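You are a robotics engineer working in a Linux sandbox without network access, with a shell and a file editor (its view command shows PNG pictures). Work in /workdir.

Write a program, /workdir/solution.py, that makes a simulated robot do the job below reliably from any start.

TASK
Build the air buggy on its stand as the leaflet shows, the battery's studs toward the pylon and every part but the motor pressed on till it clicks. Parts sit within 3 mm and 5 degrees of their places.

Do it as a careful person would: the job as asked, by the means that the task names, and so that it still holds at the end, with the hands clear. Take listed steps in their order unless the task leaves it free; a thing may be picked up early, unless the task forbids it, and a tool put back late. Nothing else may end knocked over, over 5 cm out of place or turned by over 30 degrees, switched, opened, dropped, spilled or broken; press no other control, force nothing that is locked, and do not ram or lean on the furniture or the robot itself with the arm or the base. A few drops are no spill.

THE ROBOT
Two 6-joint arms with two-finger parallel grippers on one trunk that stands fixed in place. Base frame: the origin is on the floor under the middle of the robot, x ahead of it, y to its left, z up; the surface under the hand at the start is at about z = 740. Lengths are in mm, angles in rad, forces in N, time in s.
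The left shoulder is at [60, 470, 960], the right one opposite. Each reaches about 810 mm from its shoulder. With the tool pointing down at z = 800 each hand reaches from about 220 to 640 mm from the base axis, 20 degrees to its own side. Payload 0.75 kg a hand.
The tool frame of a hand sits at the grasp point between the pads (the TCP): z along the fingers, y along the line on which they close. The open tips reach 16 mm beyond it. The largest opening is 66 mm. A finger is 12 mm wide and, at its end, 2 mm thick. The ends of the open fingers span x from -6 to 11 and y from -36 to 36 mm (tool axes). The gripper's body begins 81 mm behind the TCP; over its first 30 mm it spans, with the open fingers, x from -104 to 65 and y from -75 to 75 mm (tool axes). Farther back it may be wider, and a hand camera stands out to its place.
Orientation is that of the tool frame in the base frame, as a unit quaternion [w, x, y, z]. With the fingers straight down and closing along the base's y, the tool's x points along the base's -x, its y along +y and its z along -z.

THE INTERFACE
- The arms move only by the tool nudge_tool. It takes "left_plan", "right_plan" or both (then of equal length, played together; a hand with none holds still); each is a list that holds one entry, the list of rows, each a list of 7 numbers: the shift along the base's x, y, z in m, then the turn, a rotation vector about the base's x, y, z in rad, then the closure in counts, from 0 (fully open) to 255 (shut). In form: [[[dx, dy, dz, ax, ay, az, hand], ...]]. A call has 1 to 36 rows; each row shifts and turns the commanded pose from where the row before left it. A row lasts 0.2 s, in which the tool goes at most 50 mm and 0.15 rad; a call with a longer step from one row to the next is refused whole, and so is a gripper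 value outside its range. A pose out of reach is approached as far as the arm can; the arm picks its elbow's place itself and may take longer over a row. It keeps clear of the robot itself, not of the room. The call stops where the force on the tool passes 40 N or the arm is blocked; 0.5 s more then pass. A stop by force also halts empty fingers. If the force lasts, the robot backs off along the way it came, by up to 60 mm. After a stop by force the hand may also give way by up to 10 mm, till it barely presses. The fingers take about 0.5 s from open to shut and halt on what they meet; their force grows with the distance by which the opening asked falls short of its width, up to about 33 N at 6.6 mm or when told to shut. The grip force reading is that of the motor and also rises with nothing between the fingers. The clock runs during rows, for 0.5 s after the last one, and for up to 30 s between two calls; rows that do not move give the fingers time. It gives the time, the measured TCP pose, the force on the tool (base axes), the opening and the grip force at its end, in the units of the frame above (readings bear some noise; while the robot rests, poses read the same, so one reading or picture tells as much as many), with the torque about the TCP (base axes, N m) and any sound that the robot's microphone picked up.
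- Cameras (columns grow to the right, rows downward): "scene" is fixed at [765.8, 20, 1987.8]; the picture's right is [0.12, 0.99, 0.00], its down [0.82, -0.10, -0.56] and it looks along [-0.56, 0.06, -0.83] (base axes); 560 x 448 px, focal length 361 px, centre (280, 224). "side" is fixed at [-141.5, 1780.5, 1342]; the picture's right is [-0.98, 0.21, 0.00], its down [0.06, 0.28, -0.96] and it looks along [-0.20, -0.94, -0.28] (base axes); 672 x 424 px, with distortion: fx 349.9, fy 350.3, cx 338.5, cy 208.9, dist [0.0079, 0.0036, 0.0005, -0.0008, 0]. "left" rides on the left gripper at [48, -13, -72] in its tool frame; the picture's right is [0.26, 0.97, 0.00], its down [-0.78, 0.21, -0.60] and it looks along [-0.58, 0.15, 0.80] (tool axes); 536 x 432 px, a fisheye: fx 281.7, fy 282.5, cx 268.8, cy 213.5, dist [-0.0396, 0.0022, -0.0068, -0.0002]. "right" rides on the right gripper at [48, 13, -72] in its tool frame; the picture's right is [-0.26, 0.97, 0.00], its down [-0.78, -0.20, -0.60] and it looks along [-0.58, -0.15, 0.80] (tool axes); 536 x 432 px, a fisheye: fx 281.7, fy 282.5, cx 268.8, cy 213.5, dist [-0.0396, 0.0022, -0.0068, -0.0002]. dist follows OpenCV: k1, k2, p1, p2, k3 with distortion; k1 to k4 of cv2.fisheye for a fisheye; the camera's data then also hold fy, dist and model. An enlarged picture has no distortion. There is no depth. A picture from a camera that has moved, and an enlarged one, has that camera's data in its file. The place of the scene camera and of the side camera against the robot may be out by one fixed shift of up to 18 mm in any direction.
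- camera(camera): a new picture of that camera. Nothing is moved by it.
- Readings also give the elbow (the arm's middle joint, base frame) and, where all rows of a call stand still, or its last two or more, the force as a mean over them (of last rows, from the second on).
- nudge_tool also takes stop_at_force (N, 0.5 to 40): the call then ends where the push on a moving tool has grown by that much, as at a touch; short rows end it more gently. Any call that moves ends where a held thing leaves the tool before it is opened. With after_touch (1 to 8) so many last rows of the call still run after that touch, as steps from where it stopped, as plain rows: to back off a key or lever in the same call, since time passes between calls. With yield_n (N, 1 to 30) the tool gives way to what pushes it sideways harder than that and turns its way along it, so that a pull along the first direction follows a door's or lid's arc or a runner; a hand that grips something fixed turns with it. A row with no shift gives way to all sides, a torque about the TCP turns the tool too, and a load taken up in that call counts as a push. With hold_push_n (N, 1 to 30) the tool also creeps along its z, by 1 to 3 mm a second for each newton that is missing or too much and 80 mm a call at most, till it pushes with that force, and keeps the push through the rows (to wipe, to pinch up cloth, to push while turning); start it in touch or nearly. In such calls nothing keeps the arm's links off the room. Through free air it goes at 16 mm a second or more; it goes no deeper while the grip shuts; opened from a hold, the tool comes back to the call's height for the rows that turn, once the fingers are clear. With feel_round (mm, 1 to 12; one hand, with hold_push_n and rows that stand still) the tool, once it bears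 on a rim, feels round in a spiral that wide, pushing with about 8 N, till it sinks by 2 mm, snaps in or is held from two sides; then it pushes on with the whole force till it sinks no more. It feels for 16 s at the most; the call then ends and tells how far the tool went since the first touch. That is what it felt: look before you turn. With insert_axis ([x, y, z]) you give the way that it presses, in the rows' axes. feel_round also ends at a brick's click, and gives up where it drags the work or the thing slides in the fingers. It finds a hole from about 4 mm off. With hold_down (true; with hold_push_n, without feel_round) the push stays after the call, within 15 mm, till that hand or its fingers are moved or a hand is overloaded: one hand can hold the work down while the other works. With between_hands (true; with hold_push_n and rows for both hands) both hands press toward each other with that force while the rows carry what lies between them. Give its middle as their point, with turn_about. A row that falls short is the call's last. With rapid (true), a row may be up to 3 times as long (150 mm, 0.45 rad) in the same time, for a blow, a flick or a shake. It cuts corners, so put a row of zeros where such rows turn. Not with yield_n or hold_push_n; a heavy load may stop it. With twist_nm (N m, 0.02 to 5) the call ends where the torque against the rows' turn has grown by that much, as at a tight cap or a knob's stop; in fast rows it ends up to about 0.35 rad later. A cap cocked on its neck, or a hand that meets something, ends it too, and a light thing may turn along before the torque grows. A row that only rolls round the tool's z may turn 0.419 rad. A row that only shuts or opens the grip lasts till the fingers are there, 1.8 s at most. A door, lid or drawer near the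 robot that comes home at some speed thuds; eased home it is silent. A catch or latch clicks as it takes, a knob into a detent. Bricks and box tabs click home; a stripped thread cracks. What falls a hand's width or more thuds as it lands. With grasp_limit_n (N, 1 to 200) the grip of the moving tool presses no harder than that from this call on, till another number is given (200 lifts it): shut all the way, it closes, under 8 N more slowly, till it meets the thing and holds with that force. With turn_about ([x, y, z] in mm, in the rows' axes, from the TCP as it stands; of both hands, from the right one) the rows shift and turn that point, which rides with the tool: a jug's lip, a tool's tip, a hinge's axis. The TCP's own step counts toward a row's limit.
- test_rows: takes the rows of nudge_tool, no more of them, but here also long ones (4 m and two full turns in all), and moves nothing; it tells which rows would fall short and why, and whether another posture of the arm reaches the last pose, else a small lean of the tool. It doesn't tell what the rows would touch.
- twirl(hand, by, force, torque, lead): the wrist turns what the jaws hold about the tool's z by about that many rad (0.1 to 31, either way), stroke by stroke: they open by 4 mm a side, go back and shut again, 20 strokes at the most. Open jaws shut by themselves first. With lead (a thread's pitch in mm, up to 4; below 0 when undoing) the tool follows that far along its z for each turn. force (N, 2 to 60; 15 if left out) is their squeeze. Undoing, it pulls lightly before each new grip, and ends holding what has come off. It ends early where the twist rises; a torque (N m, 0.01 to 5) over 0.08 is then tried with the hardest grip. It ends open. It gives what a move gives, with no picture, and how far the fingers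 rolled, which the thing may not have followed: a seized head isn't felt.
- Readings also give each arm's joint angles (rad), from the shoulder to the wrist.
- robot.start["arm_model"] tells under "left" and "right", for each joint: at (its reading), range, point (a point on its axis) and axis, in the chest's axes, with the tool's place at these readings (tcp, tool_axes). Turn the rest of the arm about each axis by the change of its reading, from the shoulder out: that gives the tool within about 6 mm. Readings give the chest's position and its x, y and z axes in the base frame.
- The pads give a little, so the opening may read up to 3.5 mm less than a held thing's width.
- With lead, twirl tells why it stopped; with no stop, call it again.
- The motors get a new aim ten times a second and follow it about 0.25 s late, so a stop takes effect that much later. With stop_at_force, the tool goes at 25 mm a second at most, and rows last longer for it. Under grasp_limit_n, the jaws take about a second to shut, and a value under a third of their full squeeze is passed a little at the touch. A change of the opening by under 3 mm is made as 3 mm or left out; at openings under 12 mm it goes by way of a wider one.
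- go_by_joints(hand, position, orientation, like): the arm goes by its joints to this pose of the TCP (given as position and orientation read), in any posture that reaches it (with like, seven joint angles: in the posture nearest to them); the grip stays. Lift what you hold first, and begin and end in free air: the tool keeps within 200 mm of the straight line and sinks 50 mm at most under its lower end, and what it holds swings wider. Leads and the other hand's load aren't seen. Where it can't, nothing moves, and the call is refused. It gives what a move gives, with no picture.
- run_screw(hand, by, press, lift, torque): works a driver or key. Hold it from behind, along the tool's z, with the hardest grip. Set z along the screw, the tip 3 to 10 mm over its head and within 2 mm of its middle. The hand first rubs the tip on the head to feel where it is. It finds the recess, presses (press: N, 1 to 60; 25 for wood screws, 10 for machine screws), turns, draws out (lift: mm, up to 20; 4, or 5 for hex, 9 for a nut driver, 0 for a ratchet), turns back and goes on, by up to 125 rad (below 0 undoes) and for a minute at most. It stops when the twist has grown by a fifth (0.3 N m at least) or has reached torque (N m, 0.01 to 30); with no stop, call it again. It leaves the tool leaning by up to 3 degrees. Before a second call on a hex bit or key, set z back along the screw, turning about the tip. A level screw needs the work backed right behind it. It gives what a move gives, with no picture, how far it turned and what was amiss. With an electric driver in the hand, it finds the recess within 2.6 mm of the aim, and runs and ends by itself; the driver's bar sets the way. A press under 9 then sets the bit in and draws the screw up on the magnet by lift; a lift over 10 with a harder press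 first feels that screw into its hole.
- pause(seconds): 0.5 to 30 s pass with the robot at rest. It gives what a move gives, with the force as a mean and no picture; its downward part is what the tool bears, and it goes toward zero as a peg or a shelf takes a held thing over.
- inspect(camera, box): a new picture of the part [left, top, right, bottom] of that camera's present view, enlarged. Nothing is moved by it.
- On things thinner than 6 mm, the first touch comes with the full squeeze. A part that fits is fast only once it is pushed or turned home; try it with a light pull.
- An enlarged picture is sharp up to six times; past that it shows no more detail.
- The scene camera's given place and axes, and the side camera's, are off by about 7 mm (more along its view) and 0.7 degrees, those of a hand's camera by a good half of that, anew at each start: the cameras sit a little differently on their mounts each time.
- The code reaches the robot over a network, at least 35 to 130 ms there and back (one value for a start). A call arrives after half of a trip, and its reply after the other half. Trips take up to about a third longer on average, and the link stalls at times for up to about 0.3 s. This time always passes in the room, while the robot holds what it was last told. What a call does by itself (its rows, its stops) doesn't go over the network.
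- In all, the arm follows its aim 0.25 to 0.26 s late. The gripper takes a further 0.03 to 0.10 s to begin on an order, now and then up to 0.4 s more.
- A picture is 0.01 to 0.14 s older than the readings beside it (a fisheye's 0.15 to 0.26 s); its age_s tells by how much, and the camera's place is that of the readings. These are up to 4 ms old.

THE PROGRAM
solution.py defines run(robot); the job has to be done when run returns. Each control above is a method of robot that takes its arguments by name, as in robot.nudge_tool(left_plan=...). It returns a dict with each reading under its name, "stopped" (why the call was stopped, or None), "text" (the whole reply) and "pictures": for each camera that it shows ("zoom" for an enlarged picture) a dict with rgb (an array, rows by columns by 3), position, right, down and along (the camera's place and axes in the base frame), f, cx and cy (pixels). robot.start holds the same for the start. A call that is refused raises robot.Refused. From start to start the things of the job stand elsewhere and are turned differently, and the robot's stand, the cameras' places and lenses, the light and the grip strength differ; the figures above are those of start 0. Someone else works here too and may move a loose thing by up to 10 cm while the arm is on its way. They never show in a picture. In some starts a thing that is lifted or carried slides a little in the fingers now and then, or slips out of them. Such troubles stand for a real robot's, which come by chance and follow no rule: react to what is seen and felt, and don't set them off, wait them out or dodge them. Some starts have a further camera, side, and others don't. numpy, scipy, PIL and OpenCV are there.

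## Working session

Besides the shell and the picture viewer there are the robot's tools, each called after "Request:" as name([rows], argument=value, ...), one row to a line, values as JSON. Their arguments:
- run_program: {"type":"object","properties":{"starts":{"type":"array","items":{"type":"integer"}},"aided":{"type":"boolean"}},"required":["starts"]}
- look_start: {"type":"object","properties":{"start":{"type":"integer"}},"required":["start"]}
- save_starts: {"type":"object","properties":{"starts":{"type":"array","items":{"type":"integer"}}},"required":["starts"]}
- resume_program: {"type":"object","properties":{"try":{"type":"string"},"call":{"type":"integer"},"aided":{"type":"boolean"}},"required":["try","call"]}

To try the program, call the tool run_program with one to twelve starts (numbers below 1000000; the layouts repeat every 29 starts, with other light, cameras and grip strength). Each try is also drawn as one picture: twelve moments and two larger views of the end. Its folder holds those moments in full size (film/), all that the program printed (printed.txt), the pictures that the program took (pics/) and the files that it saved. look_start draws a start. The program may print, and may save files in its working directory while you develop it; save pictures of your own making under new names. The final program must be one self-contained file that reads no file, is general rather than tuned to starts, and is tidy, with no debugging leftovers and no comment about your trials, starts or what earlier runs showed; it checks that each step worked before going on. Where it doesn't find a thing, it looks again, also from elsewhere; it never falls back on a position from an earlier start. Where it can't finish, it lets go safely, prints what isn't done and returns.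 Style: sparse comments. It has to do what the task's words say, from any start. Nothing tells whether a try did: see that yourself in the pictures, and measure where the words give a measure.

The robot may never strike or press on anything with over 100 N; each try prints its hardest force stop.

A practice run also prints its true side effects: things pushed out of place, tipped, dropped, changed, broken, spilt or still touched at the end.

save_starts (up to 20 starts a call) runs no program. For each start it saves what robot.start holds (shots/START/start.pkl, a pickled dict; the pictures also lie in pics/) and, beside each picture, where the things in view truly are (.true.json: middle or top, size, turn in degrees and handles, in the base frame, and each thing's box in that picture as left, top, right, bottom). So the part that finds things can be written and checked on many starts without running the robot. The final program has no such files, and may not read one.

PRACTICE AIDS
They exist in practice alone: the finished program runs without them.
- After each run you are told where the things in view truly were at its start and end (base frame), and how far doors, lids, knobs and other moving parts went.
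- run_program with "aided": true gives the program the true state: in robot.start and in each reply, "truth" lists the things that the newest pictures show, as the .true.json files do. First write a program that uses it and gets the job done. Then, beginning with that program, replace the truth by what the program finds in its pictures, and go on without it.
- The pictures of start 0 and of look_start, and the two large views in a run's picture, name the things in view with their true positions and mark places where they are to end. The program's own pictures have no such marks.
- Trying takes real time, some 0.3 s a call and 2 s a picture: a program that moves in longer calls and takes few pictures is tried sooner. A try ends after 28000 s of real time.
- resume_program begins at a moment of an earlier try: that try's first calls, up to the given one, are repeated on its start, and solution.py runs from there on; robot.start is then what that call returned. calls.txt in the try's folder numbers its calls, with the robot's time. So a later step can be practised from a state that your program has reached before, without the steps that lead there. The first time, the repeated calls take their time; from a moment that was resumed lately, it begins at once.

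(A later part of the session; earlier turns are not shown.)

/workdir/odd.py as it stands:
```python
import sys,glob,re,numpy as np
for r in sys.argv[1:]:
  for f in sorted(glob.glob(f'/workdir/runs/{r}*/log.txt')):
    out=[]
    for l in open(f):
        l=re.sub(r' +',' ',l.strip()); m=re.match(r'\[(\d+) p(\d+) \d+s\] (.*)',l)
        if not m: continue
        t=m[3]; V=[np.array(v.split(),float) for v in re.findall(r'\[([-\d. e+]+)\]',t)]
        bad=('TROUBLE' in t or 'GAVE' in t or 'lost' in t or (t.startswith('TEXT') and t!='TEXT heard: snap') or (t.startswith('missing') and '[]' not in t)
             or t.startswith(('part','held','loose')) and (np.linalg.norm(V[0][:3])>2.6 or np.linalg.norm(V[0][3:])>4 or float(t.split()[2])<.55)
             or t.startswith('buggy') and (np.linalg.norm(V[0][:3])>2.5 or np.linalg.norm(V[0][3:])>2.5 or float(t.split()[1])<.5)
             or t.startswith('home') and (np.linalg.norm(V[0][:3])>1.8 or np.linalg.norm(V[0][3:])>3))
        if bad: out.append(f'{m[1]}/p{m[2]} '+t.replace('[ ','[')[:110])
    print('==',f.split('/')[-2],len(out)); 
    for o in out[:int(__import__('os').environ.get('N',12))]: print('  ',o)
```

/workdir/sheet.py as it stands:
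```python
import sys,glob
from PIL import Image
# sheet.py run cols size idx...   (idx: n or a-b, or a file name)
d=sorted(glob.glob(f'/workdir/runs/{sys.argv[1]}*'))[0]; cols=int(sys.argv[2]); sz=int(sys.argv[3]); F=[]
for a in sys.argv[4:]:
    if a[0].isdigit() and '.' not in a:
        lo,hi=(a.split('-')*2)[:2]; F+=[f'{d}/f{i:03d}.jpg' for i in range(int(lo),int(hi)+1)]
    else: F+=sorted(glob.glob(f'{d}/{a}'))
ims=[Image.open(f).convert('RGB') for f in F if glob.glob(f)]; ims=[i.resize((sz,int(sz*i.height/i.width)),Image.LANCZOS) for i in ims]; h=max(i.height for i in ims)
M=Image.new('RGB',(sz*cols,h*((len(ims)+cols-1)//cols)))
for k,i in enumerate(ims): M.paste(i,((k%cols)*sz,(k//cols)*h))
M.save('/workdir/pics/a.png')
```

Request:
run_program(starts=[55,56,57,58,59,60,61,62,63,64,65,66])

```text
start 55: the program ran to its end; ended at 1585 s after 933 calls; force stops 0; side effects: none; picture: runs/040_start55/film.png
truly, at the start (base frame, mm): buggy motor middle [450.0, -230.0, 780.0], turned 0.0 degrees; buggy wheel middle [335.0, 177.0, 786.0], turned -90.0 degrees; buggy wheel middle [335.0, 101.0, 786.0], turned -90.0 degrees; buggy wheel middle [397.0, 177.0, 786.0], turned -90.0 degrees; buggy wheel middle [397.0, 101.0, 786.0], turned -90.0 degrees; motor pylon middle [520.0, -240.0, 791.0], turned -90.0 degrees; motor clamp middle [450.0, -315.0, 773.0], turned -90.0 degrees; buggy propeller middle [520.0, -320.0, 785.0], turned -90.0 degrees; purple block battery middle [375.0, -245.0, 774.0], turned -90.0 degrees; buggy cab middle [500.0, 140.0, 788.0], turned -90.0 degrees; roof beacon middle [385.0, -325.0, 783.0], turned -90.0 degrees; buggy switch middle [315.0, -240.0, 780.0], turned -90.0 degrees; buggy bumper middle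 [320.0, -315.0, 772.0], turned 0.0 degrees; rear right axle middle [398.0, -17.0, 787.0], turned to 0.0 degrees (shut 0.0, open 360.0); front right axle middle [398.0, -133.0, 787.0], turned to 0.0 degrees (shut 0.0, open 360.0); buggy chassis middle [430.0, -82.0, 795.0], turned -90.0 degrees
truly, at the end (base frame, mm): buggy motor middle [429.0, -9.0, 852.0], turned 0.0 degrees; buggy wheel middle [393.0, -134.0, 787.0], turned -90.0 degrees; buggy wheel middle [467.0, -133.0, 787.0], turned -90.0 degrees; buggy wheel middle [393.0, -18.0, 787.0], turned -90.0 degrees; buggy wheel middle [466.0, -17.0, 787.0], turned -90.0 degrees; motor pylon middle [430.0, -13.0, 824.0], turned -90.0 degrees; motor clamp middle [430.0, -13.0, 855.0], turned 91.0 degrees; buggy propeller middle [427.0, 9.0, 848.0], turned 180.0 degrees; purple block battery middle [430.0, -76.0, 806.0], turned -90.0 degrees; buggy cab middle [430.0, -75.0, 821.0], turned -90.0 degrees; roof beacon middle [430.0, -64.0, 851.0], turned -165.0 degrees; buggy switch middle [430.0, -130.0, 812.0], turned -90.0 degrees; buggy bumper middle [430.0, -165.0, 804.0], turned -90.0 degrees; front right axle middle [398.0, -134.0, 787.0], turned to 12.8 degrees (shut 0.0, open 360.0); buggy chassis middle [430.0, -82.0, 795.0], turned -90.0 degrees
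truly, parts that move: rear right axle turns from 0 (shut) to 360 (open) degrees: 0 at the start, -11.9 to 0 on the way, -8.3 at the end; front right axle turns from 0 (shut) to 360 (open) degrees: 0 at the start, 0 to 12.8 on the way, 12.8 at the end; front left axle turns from 0 (shut) to 360 (open) degrees: -0 at the start, -0.3 to 5.7 on the way, 5.1 at the end; rear left axle turns from 0 (shut) to 360 (open) degrees: -0 at the start, -1 to 16.7 on the way, 15.4 at the end

start 56: the program ran to its end; ended at 2006 s after 1169 calls; force stops 0; side effects: none; picture: runs/040_start56/film.png
truly, at the start (base frame, mm): buggy motor middle [450.0, -180.0, 780.0], turned 0.0 degrees; buggy wheel middle [335.0, 227.0, 786.0], turned -90.0 degrees; buggy wheel middle [335.0, 151.0, 786.0], turned -90.0 degrees; buggy wheel middle [397.0, 227.0, 786.0], turned -90.0 degrees; buggy wheel middle [397.0, 151.0, 786.0], turned -90.0 degrees; motor pylon middle [520.0, -190.0, 791.0], turned -90.0 degrees; motor clamp middle [450.0, -265.0, 773.0], turned -90.0 degrees; buggy propeller middle [520.0, -270.0, 785.0], turned -90.0 degrees; purple block battery middle [375.0, -195.0, 774.0], turned -90.0 degrees; buggy cab middle [500.0, 190.0, 788.0], turned -90.0 degrees; roof beacon middle [385.0, -275.0, 783.0], turned -90.0 degrees; buggy switch middle [315.0, -190.0, 780.0], turned -90.0 degrees; buggy bumper middle [320.0, -265.0, 772.0], turned 0.0 degrees; front right axle middle [398.0, -83.0, 787.0], turned to 0.0 degrees (shut 0.0, open 360.0); rear right axle middle [398.0, 33.0, 787.0], turned to 0.0 degrees (shut 0.0, open 360.0); buggy chassis middle [430.0, -32.0, 795.0], turned -90.0 degrees
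truly, at the end (base frame, mm): buggy motor middle [429.0, 40.0, 852.0], turned -1.0 degrees; buggy wheel middle [393.0, -84.0, 787.0], turned -90.0 degrees; buggy wheel middle [393.0, 32.0, 787.0], turned 90.0 degrees; buggy wheel middle [466.0, -84.0, 787.0], turned 90.0 degrees; buggy wheel middle [466.0, 32.0, 787.0], turned -90.0 degrees; motor pylon middle [430.0, 36.0, 824.0], turned -91.0 degrees; motor clamp middle [430.0, 36.0, 855.0], turned 90.0 degrees; buggy propeller middle [427.0, 58.0, 847.0], turned 179.0 degrees; purple block battery middle [430.0, -26.0, 806.0], turned -89.0 degrees; buggy cab middle [430.0, -26.0, 821.0], turned -90.0 degrees; roof beacon middle [430.0, -15.0, 851.0], turned 137.0 degrees; buggy switch middle [430.0, -80.0, 812.0], turned -89.0 degrees; buggy bumper middle [430.0, -115.0, 804.0], turned 90.0 degrees
truly, parts that move: front right axle turns from 0 (shut) to 360 (open) degrees: 0 at the start, 0 to 11.8 on the way, 7.5 at the end; rear right axle turns from 0 (shut) to 360 (open) degrees: 0 at the start, -1.4 to 1.3 on the way, -1.2 at the end; front left axle turns from 0 (shut) to 360 (open) degrees: -0 at the start, -11.5 to 0.7 on the way, -3.2 at the end; rear left axle turns from 0 (shut) to 360 (open) degrees: -0 at the start, -27 to 0.2 on the way, -25.1 at the end

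start 57: the program ran to its end; ended at 1687 s after 944 calls; force stops 0; side effects: none; picture: runs/040_start57/film.png
truly, at the start (base frame, mm): buggy motor middle [450.0, -280.0, 780.0], turned 0.0 degrees; buggy wheel middle [335.0, 127.0, 786.0], turned -90.0 degrees; buggy wheel middle [335.0, 51.0, 786.0], turned -90.0 degrees; buggy wheel middle [397.0, 127.0, 786.0], turned -90.0 degrees; buggy wheel middle [397.0, 51.0, 786.0], turned -90.0 degrees; motor pylon middle [520.0, -290.0, 791.0], turned -90.0 degrees; motor clamp middle [450.0, -365.0, 773.0], turned -90.0 degrees; buggy propeller middle [520.0, -370.0, 785.0], turned -90.0 degrees; purple block battery middle [375.0, -295.0, 774.0], turned -90.0 degrees; buggy cab middle [500.0, 90.0, 788.0], turned -90.0 degrees; roof beacon middle [385.0, -375.0, 783.0], turned -90.0 degrees; buggy switch middle [315.0, -290.0, 780.0], turned -90.0 degrees; buggy bumper middle [320.0, -365.0, 772.0], turned 0.0 degrees; rear right axle middle [398.0, -67.0, 787.0], turned to 0.0 degrees (shut 0.0, open 360.0); buggy chassis middle [430.0, -132.0, 795.0], turned -90.0 degrees; rear left axle middle [462.0, -67.0, 787.0], turned to -0.0 degrees (shut 0.0, open 360.0)
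truly, at the end (base frame, mm): buggy motor middle [431.0, -59.0, 852.0], turned -1.0 degrees; buggy wheel middle [468.0, -68.0, 787.0], turned 89.0 degrees; buggy wheel middle [466.0, -184.0, 787.0], turned -91.0 degrees; buggy wheel middle [395.0, -67.0, 787.0], turned -91.0 degrees; buggy wheel middle [393.0, -183.0, 787.0], turned 89.0 degrees; motor pylon middle [431.0, -63.0, 824.0], turned -91.0 degrees; motor clamp middle [431.0, -63.0, 855.0], turned -90.0 degrees; buggy propeller middle [429.0, -41.0, 848.0], turned 179.0 degrees; purple block battery middle [430.0, -125.0, 806.0], turned -90.0 degrees; buggy cab middle [430.0, -125.0, 821.0], turned -91.0 degrees; roof beacon middle [431.0, -114.0, 851.0], turned -58.0 degrees; buggy switch middle [430.0, -179.0, 812.0], turned -91.0 degrees; buggy bumper middle [429.0, -214.0, 804.0], turned -91.0 degrees; front right axle middle [397.0, -183.0, 787.0], turned to -9.3 degrees (shut 0.0, open 360.0); buggy chassis middle [430.0, -132.0, 795.0], turned -91.0 degrees; air buggy board middle [425.0, -125.0, 768.0], turned -90.0 degrees
truly, parts that move: rear right axle turns from 0 (shut) to 360 (open) degrees: 0 at the start, -4 to 6.5 on the way, 1.5 at the end; rear left axle turns from 0 (shut) to 360 (open) degrees: -0 at the start, -0 to 44.3 on the way, 37.7 at the end; front right axle turns from 0 (shut) to 360 (open) degrees: 0 at the start, -14 to 0 on the way, -9.3 at the end; front left axle turns from 0 (shut) to 360 (open) degrees: -0 at the start, -0.8 to 4.7 on the way, 3.9 at the end

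start 58: the program ran to its end; ended at 1825 s after 1024 calls; force stops 0; side effects: none; picture: runs/040_start58/film.png
truly, at the start (base frame, mm): buggy motor middle [450.0, -130.0, 780.0], turned 0.0 degrees; buggy wheel middle [335.0, 277.0, 786.0], turned -90.0 degrees; buggy wheel middle [335.0, 201.0, 786.0], turned -90.0 degrees; buggy wheel middle [397.0, 277.0, 786.0], turned -90.0 degrees; buggy wheel middle [397.0, 201.0, 786.0], turned -90.0 degrees; motor pylon middle [520.0, -140.0, 791.0], turned -90.0 degrees; motor clamp middle [450.0, -215.0, 773.0], turned -90.0 degrees; buggy propeller middle [520.0, -220.0, 785.0], turned -90.0 degrees; purple block battery middle [375.0, -145.0, 774.0], turned -90.0 degrees; buggy cab middle [500.0, 240.0, 788.0], turned -90.0 degrees; roof beacon middle [385.0, -225.0, 783.0], turned -90.0 degrees; buggy switch middle [315.0, -140.0, 780.0], turned -90.0 degrees; buggy bumper middle [320.0, -215.0, 772.0], turned 0.0 degrees; front right axle middle [398.0, -33.0, 787.0], turned to 0.0 degrees (shut 0.0, open 360.0); rear right axle middle [398.0, 83.0, 787.0], turned to 0.0 degrees (shut 0.0, open 360.0); buggy chassis middle [430.0, 18.0, 795.0], turned -90.0 degrees
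truly, at the end (base frame, mm): buggy motor middle [430.0, 91.0, 852.0], turned -1.0 degrees; buggy wheel middle [466.0, -34.0, 787.0], turned 90.0 degrees; buggy wheel middle [393.0, -34.0, 787.0], turned 90.0 degrees; buggy wheel middle [393.0, 82.0, 787.0], turned -90.0 degrees; buggy wheel middle [466.0, 82.0, 787.0], turned -90.0 degrees; motor pylon middle [430.0, 86.0, 824.0], turned -91.0 degrees; motor clamp middle [430.0, 86.0, 855.0], turned 90.0 degrees; buggy propeller middle [427.0, 108.0, 848.0], turned 179.0 degrees; purple block battery middle [430.0, 24.0, 806.0], turned -90.0 degrees; buggy cab middle [430.0, 24.0, 821.0], turned -90.0 degrees; roof beacon middle [430.0, 35.0, 851.0], turned 64.0 degrees; buggy switch middle [430.0, -30.0, 812.0], turned 91.0 degrees; buggy bumper middle [430.0, -65.0, 804.0], turned -90.0 degrees; rear right axle middle [397.0, 82.0, 787.0], turned to -21.1 degrees (shut 0.0, open 360.0)
truly, parts that move: front right axle turns from 0 (shut) to 360 (open) degrees: 0 at the start, 0 to 44.3 on the way, 37 at the end; rear right axle turns from 0 (shut) to 360 (open) degrees: 0 at the start, -21.4 to 17.3 on the way, -21.1 at the end; front left axle turns from 0 (shut) to 360 (open) degrees: -0 at the start, -0.4 to 17.8 on the way, 14.1 at the end; rear left axle turns from 0 (shut) to 360 (open) degrees: -0 at the start, -2.6 to 10.7 on the way, 9.3 at the end

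start 59: the program ran to its end; ended at 1986 s after 1131 calls; force stops 0; side effects: none; picture: runs/040_start59/film.png
truly, at the start (base frame, mm): buggy motor middle [450.0, -180.0, 780.0], turned 0.0 degrees; buggy wheel middle [335.0, 227.0, 786.0], turned -90.0 degrees; buggy wheel middle [335.0, 151.0, 786.0], turned -90.0 degrees; buggy wheel middle [397.0, 227.0, 786.0], turned -90.0 degrees; buggy wheel middle [397.0, 151.0, 786.0], turned -90.0 degrees; motor pylon middle [520.0, -190.0, 791.0], turned -90.0 degrees; motor clamp middle [450.0, -265.0, 773.0], turned -90.0 degrees; buggy propeller middle [520.0, -270.0, 785.0], turned -90.0 degrees; purple block battery middle [375.0, -195.0, 774.0], turned -90.0 degrees; buggy cab middle [500.0, 190.0, 788.0], turned -90.0 degrees; roof beacon middle [385.0, -275.0, 783.0], turned -90.0 degrees; buggy switch middle [315.0, -190.0, 780.0], turned -90.0 degrees; buggy bumper middle [320.0, -265.0, 772.0], turned 0.0 degrees; front right axle middle [398.0, -83.0, 787.0], turned to 0.0 degrees (shut 0.0, open 360.0); rear right axle middle [398.0, 33.0, 787.0], turned to 0.0 degrees (shut 0.0, open 360.0); buggy chassis middle [430.0, -32.0, 795.0], turned -90.0 degrees
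truly, at the end (base frame, mm): buggy motor middle [429.0, 41.0, 852.0], turned 0.0 degrees; buggy wheel middle [393.0, -83.0, 787.0], turned -90.0 degrees; buggy wheel middle [466.0, -84.0, 787.0], turned -90.0 degrees; buggy wheel middle [466.0, 32.0, 787.0], turned 90.0 degrees; buggy wheel middle [393.0, 33.0, 787.0], turned 90.0 degrees; motor pylon middle [430.0, 36.0, 824.0], turned -91.0 degrees; motor clamp middle [430.0, 36.0, 855.0], turned 90.0 degrees; buggy propeller middle [427.0, 59.0, 848.0], turned -180.0 degrees; purple block battery middle [430.0, -26.0, 806.0], turned -89.0 degrees; buggy cab middle [430.0, -26.0, 821.0], turned -90.0 degrees; roof beacon middle [430.0, -15.0, 851.0], turned 166.0 degrees; buggy switch middle [430.0, -80.0, 812.0], turned -90.0 degrees; buggy bumper middle [430.0, -115.0, 804.0], turned -90.0 degrees
truly, parts that move: front right axle turns from 0 (shut) to 360 (open) degrees: 0 at the start, -32.4 to 0 on the way, -31.2 at the end; rear right axle turns from 0 (shut) to 360 (open) degrees: 0 at the start, 0 to 31.7 on the way, 29.3 at the end; front left axle turns from 0 (shut) to 360 (open) degrees: -0 at the start, -0.3 to 9.4 on the way, 2.4 at the end; rear left axle turns from 0 (shut) to 360 (open) degrees: -0 at the start, -22.9 to -0 on the way, -4.9 at the end

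start 60: the program ran to its end; ended at 159 s after 100 calls; force stops 0; side effects: none; picture: runs/040_start60/film.png
truly, at the start (base frame, mm): buggy motor middle [450.0, -280.0, 780.0], turned 0.0 degrees; buggy wheel middle [335.0, 127.0, 786.0], turned -90.0 degrees; buggy wheel middle [335.0, 51.0, 786.0], turned -90.0 degrees; buggy wheel middle [397.0, 127.0, 786.0], turned -90.0 degrees; buggy wheel middle [397.0, 51.0, 786.0], turned -90.0 degrees; motor pylon middle [520.0, -290.0, 791.0], turned -90.0 degrees; motor clamp middle [450.0, -365.0, 773.0], turned -90.0 degrees; buggy propeller middle [520.0, -370.0, 785.0], turned -90.0 degrees; purple block battery middle [375.0, -295.0, 774.0], turned -90.0 degrees; buggy cab middle [500.0, 90.0, 788.0], turned -90.0 degrees; roof beacon middle [385.0, -375.0, 783.0], turned -90.0 degrees; buggy switch middle [315.0, -290.0, 780.0], turned -90.0 degrees; buggy bumper middle [320.0, -365.0, 772.0], turned 0.0 degrees; rear right axle middle [398.0, -67.0, 787.0], turned to 0.0 degrees (shut 0.0, open 360.0); buggy chassis middle [430.0, -132.0, 795.0], turned -90.0 degrees; rear left axle middle [462.0, -67.0, 787.0], turned to -0.0 degrees (shut 0.0, open 360.0)
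truly, at the end (base frame, mm): buggy motor middle [450.0, -280.0, 780.0], turned 0.0 degrees; buggy wheel middle [335.0, 127.0, 786.0], turned -90.0 degrees; buggy wheel middle [335.0, 51.0, 786.0], turned -90.0 degrees; buggy wheel middle [397.0, 127.0, 786.0], turned -90.0 degrees; buggy wheel middle [397.0, 51.0, 786.0], turned -90.0 degrees; motor pylon middle [520.0, -290.0, 791.0], turned -90.0 degrees; motor clamp middle [450.0, -365.0, 773.0], turned -90.0 degrees; buggy propeller middle [520.0, -370.0, 785.0], turned -90.0 degrees; purple block battery middle [375.0, -295.0, 774.0], turned -90.0 degrees; buggy cab middle [500.0, 90.0, 788.0], turned -90.0 degrees; roof beacon middle [385.0, -375.0, 783.0], turned -90.0 degrees; buggy switch middle [315.0, -290.0, 780.0], turned -90.0 degrees; buggy bumper middle [320.0, -365.0, 772.0], turned 0.0 degrees; front right axle middle [398.0, -183.0, 787.0], turned to 0.0 degrees (shut 0.0, open 360.0); front left axle middle [462.0, -183.0, 787.0], turned to -0.0 degrees (shut 0.0, open 360.0); buggy chassis middle [430.0, -132.0, 795.0], turned -90.0 degrees
truly, parts that move: rear right axle turns from 0 (shut) to 360 (open) degrees: 0 at the start, 0 to 0 on the way, 0 at the end; rear left axle turns from 0 (shut) to 360 (open) degrees: -0 at the start, -0 to -0 on the way, -0 at the end; front left axle turns from 0 (shut) to 360 (open) degrees: -0 at the start, -0 to -0 on the way, -0 at the end; front right axle turns from 0 (shut) to 360 (open) degrees: 0 at the start, 0 to 0 on the way, 0 at the end
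Stopped because the left camera cannot be calibrated. Not fitted: wheel, wheel, wheel, wheel, battery, cab, switch, bumper, pylon, motor, clamp, propeller, beacon

start 61: the program ran to its end; ended at 2079 s after 1118 calls; force stops 0; side effects: none; picture: runs/040_start61/film.png
truly, at the start (base frame, mm): buggy motor middle [500.0, -130.0, 780.0], turned 0.0 degrees; buggy wheel middle [385.0, 277.0, 786.0], turned -90.0 degrees; buggy wheel middle [385.0, 201.0, 786.0], turned -90.0 degrees; buggy wheel middle [447.0, 277.0, 786.0], turned -90.0 degrees; buggy wheel middle [447.0, 201.0, 786.0], turned -90.0 degrees; motor pylon middle [570.0, -140.0, 791.0], turned -90.0 degrees; motor clamp middle [500.0, -215.0, 773.0], turned -90.0 degrees; buggy propeller middle [570.0, -220.0, 785.0], turned -90.0 degrees; purple block battery middle [425.0, -145.0, 774.0], turned -90.0 degrees; buggy cab middle [550.0, 240.0, 788.0], turned -90.0 degrees; roof beacon middle [435.0, -225.0, 783.0], turned -90.0 degrees; buggy switch middle [365.0, -140.0, 780.0], turned -90.0 degrees; buggy bumper middle [370.0, -215.0, 772.0], turned 0.0 degrees; buggy chassis middle [480.0, 18.0, 795.0], turned -90.0 degrees; air buggy board middle [475.0, 25.0, 768.0], turned -90.0 degrees
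truly, at the end (base frame, mm): buggy motor middle [480.0, 91.0, 852.0], turned 0.0 degrees; buggy wheel middle [516.0, -34.0, 787.0], turned 90.0 degrees; buggy wheel middle [443.0, -34.0, 787.0], turned 90.0 degrees; buggy wheel middle [443.0, 82.0, 787.0], turned -90.0 degrees; buggy wheel middle [516.0, 82.0, 787.0], turned -90.0 degrees; motor pylon middle [480.0, 86.0, 824.0], turned -91.0 degrees; motor clamp middle [480.0, 86.0, 855.0], turned -90.0 degrees; buggy propeller middle [478.0, 108.0, 847.0], turned 180.0 degrees; purple block battery middle [480.0, 24.0, 806.0], turned -91.0 degrees; buggy cab middle [480.0, 24.0, 821.0], turned -90.0 degrees; roof beacon middle [480.0, 35.0, 851.0], turned 103.0 degrees; buggy switch middle [480.0, -30.0, 812.0], turned 90.0 degrees; buggy bumper middle [480.0, -65.0, 804.0], turned 90.0 degrees
truly, parts that move: front right axle turns from 0 (shut) to 360 (open) degrees: 0 at the start, -29.6 to 0 on the way, -29.1 at the end; front left axle turns from 0 (shut) to 360 (open) degrees: -0 at the start, -22.7 to 3.2 on the way, -22.7 at the end; rear right axle turns from 0 (shut) to 360 (open) degrees: 0 at the start, -2.6 to 0.4 on the way, -0.7 at the end; rear left axle turns from 0 (shut) to 360 (open) degrees: -0 at the start, -7.8 to 18.7 on the way, 17.8 at the end

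start 62: the program ran to its end; ended at 2034 s after 1163 calls; force stops 0; side effects: none; picture: runs/040_start62/film.png
truly, at the start (base frame, mm): buggy motor middle [450.0, -80.0, 780.0], turned 0.0 degrees; buggy wheel middle [335.0, 327.0, 786.0], turned -90.0 degrees; buggy wheel middle [335.0, 251.0, 786.0], turned -90.0 degrees; buggy wheel middle [397.0, 327.0, 786.0], turned -90.0 degrees; buggy wheel middle [397.0, 251.0, 786.0], turned -90.0 degrees; motor pylon middle [520.0, -90.0, 791.0], turned -90.0 degrees; motor clamp middle [450.0, -165.0, 773.0], turned -90.0 degrees; buggy propeller middle [520.0, -170.0, 785.0], turned -90.0 degrees; purple block battery middle [375.0, -95.0, 774.0], turned -90.0 degrees; buggy cab middle [500.0, 290.0, 788.0], turned -90.0 degrees; roof beacon middle [385.0, -175.0, 783.0], turned -90.0 degrees; buggy switch middle [315.0, -90.0, 780.0], turned -90.0 degrees; buggy bumper middle [320.0, -165.0, 772.0], turned 0.0 degrees; front right axle middle [398.0, 17.0, 787.0], turned to 0.0 degrees (shut 0.0, open 360.0); buggy chassis middle [430.0, 68.0, 795.0], turned -90.0 degrees; air buggy board middle [425.0, 75.0, 768.0], turned -90.0 degrees
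truly, at the end (base frame, mm): buggy motor middle [431.0, 141.0, 852.0], turned -1.0 degrees; buggy wheel middle [467.0, 16.0, 787.0], turned 90.0 degrees; buggy wheel middle [467.0, 132.0, 787.0], turned -90.0 degrees; buggy wheel middle [394.0, 16.0, 787.0], turned -90.0 degrees; buggy wheel middle [394.0, 132.0, 787.0], turned 90.0 degrees; motor pylon middle [430.0, 136.0, 824.0], turned -91.0 degrees; motor clamp middle [430.0, 136.0, 855.0], turned -90.0 degrees; buggy propeller middle [429.0, 158.0, 847.0], turned 179.0 degrees; purple block battery middle [430.0, 74.0, 806.0], turned -91.0 degrees; buggy cab middle [430.0, 74.0, 821.0], turned -90.0 degrees; roof beacon middle [430.0, 85.0, 851.0], turned 104.0 degrees; buggy switch middle [430.0, 20.0, 812.0], turned -89.0 degrees; buggy bumper middle [430.0, -15.0, 804.0], turned 90.0 degrees; buggy chassis middle [430.0, 68.0, 795.0], turned -90.0 degrees
truly, parts that move: front right axle turns from 0 (shut) to 360 (open) degrees: 0 at the start, -19.5 to 0 on the way, -19.2 at the end; rear right axle turns from 0 (shut) to 360 (open) degrees: 0 at the start, -4.8 to 8.1 on the way, 3.6 at the end; front left axle turns from 0 (shut) to 360 (open) degrees: -0 at the start, -1.4 to 4.3 on the way, 2.5 at the end; rear left axle turns from 0 (shut) to 360 (open) degrees: -0 at the start, -0 to 13.7 on the way, 13.3 at the end

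start 63: the program ran to its end; ended at 1731 s after 994 calls; force stops 0; side effects: none; picture: runs/040_start63/film.png
truly, at the start (base frame, mm): buggy motor middle [450.0, -280.0, 780.0], turned 0.0 degrees; buggy wheel middle [335.0, 127.0, 786.0], turned -90.0 degrees; buggy wheel middle [335.0, 51.0, 786.0], turned -90.0 degrees; buggy wheel middle [397.0, 127.0, 786.0], turned -90.0 degrees; buggy wheel middle [397.0, 51.0, 786.0], turned -90.0 degrees; motor pylon middle [520.0, -290.0, 791.0], turned -90.0 degrees; motor clamp middle [450.0, -365.0, 773.0], turned -90.0 degrees; buggy propeller middle [520.0, -370.0, 785.0], turned -90.0 degrees; purple block battery middle [375.0, -295.0, 774.0], turned -90.0 degrees; buggy cab middle [500.0, 90.0, 788.0], turned -90.0 degrees; roof beacon middle [385.0, -375.0, 783.0], turned -90.0 degrees; buggy switch middle [315.0, -290.0, 780.0], turned -90.0 degrees; buggy bumper middle [320.0, -365.0, 772.0], turned 0.0 degrees; rear right axle middle [398.0, -67.0, 787.0], turned to 0.0 degrees (shut 0.0, open 360.0); buggy chassis middle [430.0, -132.0, 795.0], turned -90.0 degrees; front right axle middle [398.0, -183.0, 787.0], turned to 0.0 degrees (shut 0.0, open 360.0)
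truly, at the end (base frame, mm): buggy motor middle [429.0, -59.0, 852.0], turned 1.0 degrees; buggy wheel middle [394.0, -183.0, 787.0], turned -90.0 degrees; buggy wheel middle [467.0, -183.0, 787.0], turned -90.0 degrees; buggy wheel middle [466.0, -67.0, 787.0], turned 90.0 degrees; buggy wheel middle [393.0, -67.0, 787.0], turned 90.0 degrees; motor pylon middle [430.0, -63.0, 824.0], turned -90.0 degrees; motor clamp middle [430.0, -63.0, 855.0], turned -90.0 degrees; buggy propeller middle [426.0, -41.0, 848.0], turned -179.0 degrees; purple block battery middle [430.0, -125.0, 806.0], turned -89.0 degrees; buggy cab middle [430.0, -125.0, 821.0], turned -89.0 degrees; roof beacon middle [430.0, -114.0, 851.0], turned -57.0 degrees; buggy switch middle [430.0, -179.0, 812.0], turned -89.0 degrees; buggy bumper middle [431.0, -214.0, 804.0], turned 90.0 degrees; front right axle middle [398.0, -183.0, 787.0], turned to -1.3 degrees (shut 0.0, open 360.0); buggy chassis middle [430.0, -132.0, 795.0], turned -90.0 degrees; air buggy board middle [425.0, -125.0, 768.0], turned -90.0 degrees
truly, parts that move: rear right axle turns from 0 (shut) to 360 (open) degrees: 0 at the start, -0.8 to 39.6 on the way, 30.4 at the end; front right axle turns from 0 (shut) to 360 (open) degrees: 0 at the start, -2.6 to 0 on the way, -1.3 at the end; rear left axle turns from 0 (shut) to 360 (open) degrees: -0 at the start, -7.8 to 33.8 on the way, 25.8 at the end; front left axle turns from 0 (shut) to 360 (open) degrees: -0 at the start, -0.2 to 27.3 on the way, 26.8 at the end

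start 64: the program ran to its end; ended at 128 s after 78 calls; force stops 0; side effects: none; picture: runs/040_start64/film.png
truly, at the start (base frame, mm): buggy motor middle [450.0, -230.0, 780.0], turned 0.0 degrees; buggy wheel middle [335.0, 177.0, 786.0], turned -90.0 degrees; buggy wheel middle [335.0, 101.0, 786.0], turned -90.0 degrees; buggy wheel middle [397.0, 177.0, 786.0], turned -90.0 degrees; buggy wheel middle [397.0, 101.0, 786.0], turned -90.0 degrees; motor pylon middle [520.0, -240.0, 791.0], turned -90.0 degrees; motor clamp middle [450.0, -315.0, 773.0], turned -90.0 degrees; buggy propeller middle [520.0, -320.0, 785.0], turned -90.0 degrees; purple block battery middle [375.0, -245.0, 774.0], turned -90.0 degrees; buggy cab middle [500.0, 140.0, 788.0], turned -90.0 degrees; roof beacon middle [385.0, -325.0, 783.0], turned -90.0 degrees; buggy switch middle [315.0, -240.0, 780.0], turned -90.0 degrees; buggy bumper middle [320.0, -315.0, 772.0], turned 0.0 degrees; rear right axle middle [398.0, -17.0, 787.0], turned to 0.0 degrees (shut 0.0, open 360.0); buggy chassis middle [430.0, -82.0, 795.0], turned -90.0 degrees; front right axle middle [398.0, -133.0, 787.0], turned to 0.0 degrees (shut 0.0, open 360.0)
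truly, at the end (base frame, mm): buggy motor middle [450.0, -230.0, 780.0], turned 0.0 degrees; buggy wheel middle [335.0, 177.0, 786.0], turned -90.0 degrees; buggy wheel middle [335.0, 101.0, 786.0], turned -90.0 degrees; buggy wheel middle [397.0, 177.0, 786.0], turned -90.0 degrees; buggy wheel middle [397.0, 101.0, 786.0], turned -90.0 degrees; motor pylon middle [520.0, -240.0, 791.0], turned -90.0 degrees; motor clamp middle [450.0, -315.0, 773.0], turned -90.0 degrees; buggy propeller middle [520.0, -320.0, 785.0], turned -90.0 degrees; purple block battery middle [375.0, -245.0, 774.0], turned -90.0 degrees; buggy cab middle [500.0, 140.0, 788.0], turned -90.0 degrees; roof beacon middle [385.0, -325.0, 783.0], turned -90.0 degrees; buggy switch middle [315.0, -240.0, 780.0], turned -90.0 degrees; buggy bumper middle [320.0, -315.0, 772.0], turned 0.0 degrees; front right axle middle [398.0, -133.0, 787.0], turned to 0.0 degrees (shut 0.0, open 360.0); buggy chassis middle [430.0, -82.0, 795.0], turned -90.0 degrees
truly, parts that move: rear right axle turns from 0 (shut) to 360 (open) degrees: 0 at the start, 0 to 0 on the way, 0 at the end; front right axle turns from 0 (shut) to 360 (open) degrees: 0 at the start, 0 to 0 on the way, 0 at the end; rear left axle turns from 0 (shut) to 360 (open) degrees: -0 at the start, -0 to -0 on the way, -0 at the end; front left axle turns from 0 (shut) to 360 (open) degrees: -0 at the start, -0 to -0 on the way, -0 at the end
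Stopped because the chassis is not to be seen. Not fitted: wheel, wheel, wheel, wheel, battery, cab, switch, bumper, pylon, motor, clamp, propeller, beacon

start 65: the program ran to its end; ended at 1777 s after 1040 calls; force stops 0; side effects: none; picture: runs/040_start65/film.png
truly, at the start (base frame, mm): buggy motor middle [450.0, -130.0, 780.0], turned 0.0 degrees; buggy wheel middle [335.0, 277.0, 786.0], turned -90.0 degrees; buggy wheel middle [335.0, 201.0, 786.0], turned -90.0 degrees; buggy wheel middle [397.0, 277.0, 786.0], turned -90.0 degrees; buggy wheel middle [397.0, 201.0, 786.0], turned -90.0 degrees; motor pylon middle [520.0, -140.0, 791.0], turned -90.0 degrees; motor clamp middle [450.0, -215.0, 773.0], turned -90.0 degrees; buggy propeller middle [520.0, -220.0, 785.0], turned -90.0 degrees; purple block battery middle [375.0, -145.0, 774.0], turned -90.0 degrees; buggy cab middle [500.0, 240.0, 788.0], turned -90.0 degrees; roof beacon middle [385.0, -225.0, 783.0], turned -90.0 degrees; buggy switch middle [315.0, -140.0, 780.0], turned -90.0 degrees; buggy bumper middle [320.0, -215.0, 772.0], turned 0.0 degrees; rear right axle middle [398.0, 83.0, 787.0], turned to 0.0 degrees (shut 0.0, open 360.0); buggy chassis middle [430.0, 18.0, 795.0], turned -90.0 degrees; front right axle middle [398.0, -33.0, 787.0], turned to 0.0 degrees (shut 0.0, open 360.0)
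truly, at the end (base frame, mm): buggy motor middle [429.0, 90.0, 852.0], turned 0.0 degrees; buggy wheel middle [466.0, -34.0, 787.0], turned 90.0 degrees; buggy wheel middle [393.0, 82.0, 787.0], turned 90.0 degrees; buggy wheel middle [393.0, -34.0, 787.0], turned -90.0 degrees; buggy wheel middle [466.0, 82.0, 787.0], turned -90.0 degrees; motor pylon middle [430.0, 86.0, 824.0], turned -91.0 degrees; motor clamp middle [430.0, 86.0, 855.0], turned 90.0 degrees; buggy propeller middle [427.0, 108.0, 848.0], turned 180.0 degrees; purple block battery middle [430.0, 24.0, 806.0], turned -90.0 degrees; buggy cab middle [430.0, 24.0, 821.0], turned -90.0 degrees; roof beacon middle [430.0, 35.0, 851.0], turned 105.0 degrees; buggy switch middle [430.0, -30.0, 812.0], turned 91.0 degrees; buggy bumper middle [430.0, -65.0, 804.0], turned 90.0 degrees
truly, parts that move: rear right axle turns from 0 (shut) to 360 (open) degrees: 0 at the start, -20.5 to 2.4 on the way, -19.9 at the end; front right axle turns from 0 (shut) to 360 (open) degrees: 0 at the start, 0 to 9.3 on the way, 8.1 at the end; front left axle turns from 0 (shut) to 360 (open) degrees: -0 at the start, -14.3 to -0 on the way, -6.3 at the end; rear left axle turns from 0 (shut) to 360 (open) degrees: -0 at the start, -16.7 to -0 on the way, -12.2 at the end

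start 66: the program ran to its end; ended at 2313 s after 1234 calls; force stops 0; side effects: none; picture: runs/040_start66/film.png
truly, at the start (base frame, mm): buggy motor middle [550.0, -280.0, 780.0], turned 0.0 degrees; buggy wheel middle [435.0, 127.0, 786.0], turned -90.0 degrees; buggy wheel middle [435.0, 51.0, 786.0], turned -90.0 degrees; buggy wheel middle [497.0, 128.0, 786.0], turned -90.0 degrees; buggy wheel middle [497.0, 52.0, 786.0], turned -90.0 degrees; motor pylon middle [620.0, -290.0, 791.0], turned -90.0 degrees; motor clamp middle [550.0, -365.0, 773.0], turned -90.0 degrees; buggy propeller middle [620.0, -369.0, 785.0], turned -90.0 degrees; purple block battery middle [475.0, -295.0, 774.0], turned -90.0 degrees; buggy cab middle [600.0, 90.0, 788.0], turned -90.0 degrees; roof beacon middle [485.0, -375.0, 783.0], turned -90.0 degrees; buggy switch middle [415.0, -290.0, 780.0], turned -90.0 degrees; buggy bumper middle [420.0, -365.0, 772.0], turned 0.0 degrees; buggy chassis middle [530.0, -131.0, 795.0], turned -90.0 degrees; front right axle middle [498.0, -183.0, 787.0], turned to 0.0 degrees (shut 0.0, open 360.0); air buggy board middle [525.0, -125.0, 768.0], turned -90.0 degrees
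truly, at the end (base frame, mm): buggy motor middle [529.0, -59.0, 852.0], turned -1.0 degrees; buggy wheel middle [566.0, -68.0, 787.0], turned 90.0 degrees; buggy wheel middle [566.0, -184.0, 787.0], turned -90.0 degrees; buggy wheel middle [493.0, -68.0, 787.0], turned -90.0 degrees; buggy wheel middle [493.0, -184.0, 787.0], turned 90.0 degrees; motor pylon middle [530.0, -64.0, 824.0], turned -91.0 degrees; motor clamp middle [530.0, -64.0, 855.0], turned -90.0 degrees; buggy propeller middle [534.0, -42.0, 852.0], turned -1.0 degrees; purple block battery middle [530.0, -126.0, 806.0], turned -90.0 degrees; buggy cab middle [530.0, -126.0, 821.0], turned -90.0 degrees; roof beacon middle [530.0, -115.0, 851.0], turned 167.0 degrees; buggy switch middle [530.0, -180.0, 812.0], turned -90.0 degrees; buggy bumper middle [530.0, -215.0, 804.0], turned 90.0 degrees; front right axle middle [497.0, -184.0, 787.0], turned to -12.4 degrees (shut 0.0, open 360.0)
truly, parts that move: front right axle turns from 0 (shut) to 360 (open) degrees: 0 at the start, -16.3 to 0.6 on the way, -12.4 at the end; rear right axle turns from 0 (shut) to 360 (open) degrees: 0 at the start, -18.4 to 0 on the way, -16.2 at the end; rear left axle turns from 0 (shut) to 360 (open) degrees: -0 at the start, -0.1 to 21.1 on the way, 19.4 at the end; front left axle turns from 0 (shut) to 360 (open) degrees: -0 at the start, -0.4 to 2.8 on the way, 2.5 at the end
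```

```bash
cd /workdir; ./lg2 040_start60; ls runs/040_start60 runs/040_start60/pics runs/040_start64 runs/040_start64/pics | tr '\n' ' '; N=20 python odd.py 040 | cut -c1-200 | head -70
```

```text
[98 p24 127s] GAVE UP the left camera cannot be calibrated
runs/040_start60: calls.txt f000.jpg f001.jpg f002.jpg f003.jpg f004.jpg f005.jpg f006.jpg f007.jpg f008.jpg f009.jpg f010.jpg f011.jpg f012.jpg f013.jpg f014.jpg f015.jpg f016.jpg f017.jpg f018.jpg f019.jpg f020.jpg f021.jpg f022.jpg f023.jpg film film.png log.txt pics printed.txt solution.py trace.pkl  runs/040_start60/pics: 000_left.json 000_left.png 000_right.json 000_right.png 000_scene.json 000_scene.png 000_side.json 000_side.png 007_zoom.json 007_zoom.png 009_zoom.json 009_zoom.png 011_zoom.json 011_zoom.png 014_zoom.json 014_zoom.png 021_zoom.json 021_zoom.png 023_zoom.json 023_zoom.png 025_zoom.json 025_zoom.png 028_zoom.json 028_zoom.png 035_zoom.json 035_zoom.png 037_zoom.json 037_zoom.png 039_zoom.json 039_zoom.png 047_zoom.json 047_zoom.png 052_zoom.json 052_zoom.png 057_zoom.json 057_zoom.png 062_zoom.json 062_zoom.png 067_zoom.json 067_zoom.png 072_zoom.json 072_zoom.png 076_zoom.json 076_zoom.png 081_zoom.json 081_zoom.png 086_zoom.json 086_zoom.png 091_zoom.json 091_zoom.png 095_zoom.json 095_zoom.png 100_zoom.json 100_zoom.png 105_zoom.json 105_zoom.png 109_zoom.json 109_zoom.png 114_zoom.json 114_zoom.png 118_zoom.json 118_zoom.png  runs/040_start64: calls.txt f000.jpg f001.jpg f002.jpg f003.jpg f004.jpg f005.jpg f006.jpg f007.jpg f008.jpg f009.jpg f010.jpg f011.jpg f012.jpg f013.jpg f014.jpg f015.jpg f016.jpg f017.jpg f018.jpg f019.jpg f020.jpg film film.png log.txt pics printed.txt solution.py trace.pkl  runs/040_start64/pics: 000_left.json 000_left.png 000_right.json 000_right.png 000_scene.json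 000_scene.png 000_side.json 000_side.png 007_zoom.json 007_zoom.png 009_zoom.json 009_zoom.png 012_zoom.json 012_zoom.png 014_zoom.json 014_zoom.png 021_zoom.json 021_zoom.png 023_zoom.json 023_zoom.png 026_zoom.json 026_zoom.png 028_zoom.json 028_zoom.png 035_zoom.json 035_zoom.png 037_zoom.json 037_zoom.png 039_zoom.json 039_zoom.png 042_zoom.json 042_zoom.png 047_zoom.json 047_zoom.png 049_zoom.json 049_zoom.png 051_zoom.json 051_zoom.png 054_zoom.json 054_zoom.png 059_zoom.json 059_zoom.png 061_zoom.json 061_zoom.png 064_zoom.json 064_zoom.png 066_zoom.json 066_zoom.png 074_zoom.json 074_zoom.png 076_zoom.json 076_zoom.png 078_zoom.json 078_zoom.png 081_zoom.json 081_zoom.png 087_zoom.json 087_zoom.png 090_zoom.json 090_zoom.png 092_zoom.json 092_zoom.png 094_zoom.json 094_zoom.png == 040_start55 1
   815/p252 part propeller 0.81 [-0.02 -0.02 0.05 0.14 -0.16 10.1 ]
== 040_start56 5
   574/p202 part cab 0.17 [-16.04 0.51 2.78 22.54 0.05 -8.56]
   574/p202 TROUBLE the cab is not where it was
   849/p279 TROUBLE the motor did not go home
   870/p286 TROUBLE the motor did not go home
   1066/p350 part propeller 0.76 [-0.09 -0.26 -0.62 0.96 22.4 0.03]
== 040_start57 1
   328/p132 TROUBLE the right arm finds no free way
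== 040_start58 2
   425/p202 part wheel 0.83 [-3.55 -0.92 -0.59 -0.15 0.39 -0.63]
   800/p297 TROUBLE the motor did not go home
== 040_start59 5
   245/p157 TROUBLE the wheel did not go home
   368/p173 TROUBLE the wheel did not go home
   554/p197 part wheel 0.81 [1.56 -0.9 2.18 -0.32 -1.5 -0.84]
   618/p235 part battery 0.04 [-1.05 -6.41 -0.39 0.66 -0.15 0.91]
   618/p235 TROUBLE the battery is not where it was
== 040_start60 1
   98/p24 GAVE UP the left camera cannot be calibrated
== 040_start61 3
   270/p125 TROUBLE the left arm finds no free way
   433/p149 part wheel 0.82 [-1.14 -0.58 2.4 -0.27 0.61 0.22]
   835/p243 TROUBLE the motor did not go home
== 040_start62 7
   243/p119 TROUBLE the wheel did not go home
   255/p122 part wheel 0.76 [0.39 0. -0.29 0.06 5.63 -4.12]
   727/p231 part pylon 0.66 [0.14 -2.79 -3.27 -10.37 -0. -1.51]
   730/p234 part pylon 0.50 [0.05 0.06 0.05 -0.01 0.04 -0.05]
   745/p235 part pylon 0.87 [-2.08 1.39 -0.96 -0.3 -0.54 1.51]
   830/p252 TROUBLE the motor did not go home
   861/p258 TROUBLE the motor did not go home
== 040_start63 2
   277/p150 TROUBLE the right arm finds no free way
   678/p244 TROUBLE the bumper did not go home
== 040_start64 1
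   77/p21 GAVE UP the chassis is not to be seen
== 040_start65 2
   419/p172 part wheel 0.81 [3.19 -0.29 -0.72 -0.21 -0.36 0.27]
   943/p291 TROUBLE the propeller did not go home
== 040_start66 7
   278/p122 part wheel 0.78 [0.19 0.72 3.23 2.47 0.06 0.3 ]
   355/p135 TROUBLE the left arm finds no free way
   366/p138 TROUBLE the left arm finds no free way
   377/p141 TROUBLE the left arm finds no free way
   517/p162 TROUBLE the left arm finds no free way
   528/p165 TROUBLE the left arm finds no free way
   863/p247 TROUBLE the bumper did not go home
```

```bash
cd /workdir; python sheet.py 040_start60 6 200 0 pics/007_zoom.png pics/021_zoom.png pics/035_zoom.png 0-13; cp pics/a.png pics/b.png; python sheet.py 040_start64 6 200 pics/007_zoom.png pics/021_zoom.png pics/035_zoom.png pics/047_zoom.png pics/059_zoom.png pics/074_zoom.png 0-11
```

```text
(no output)
```

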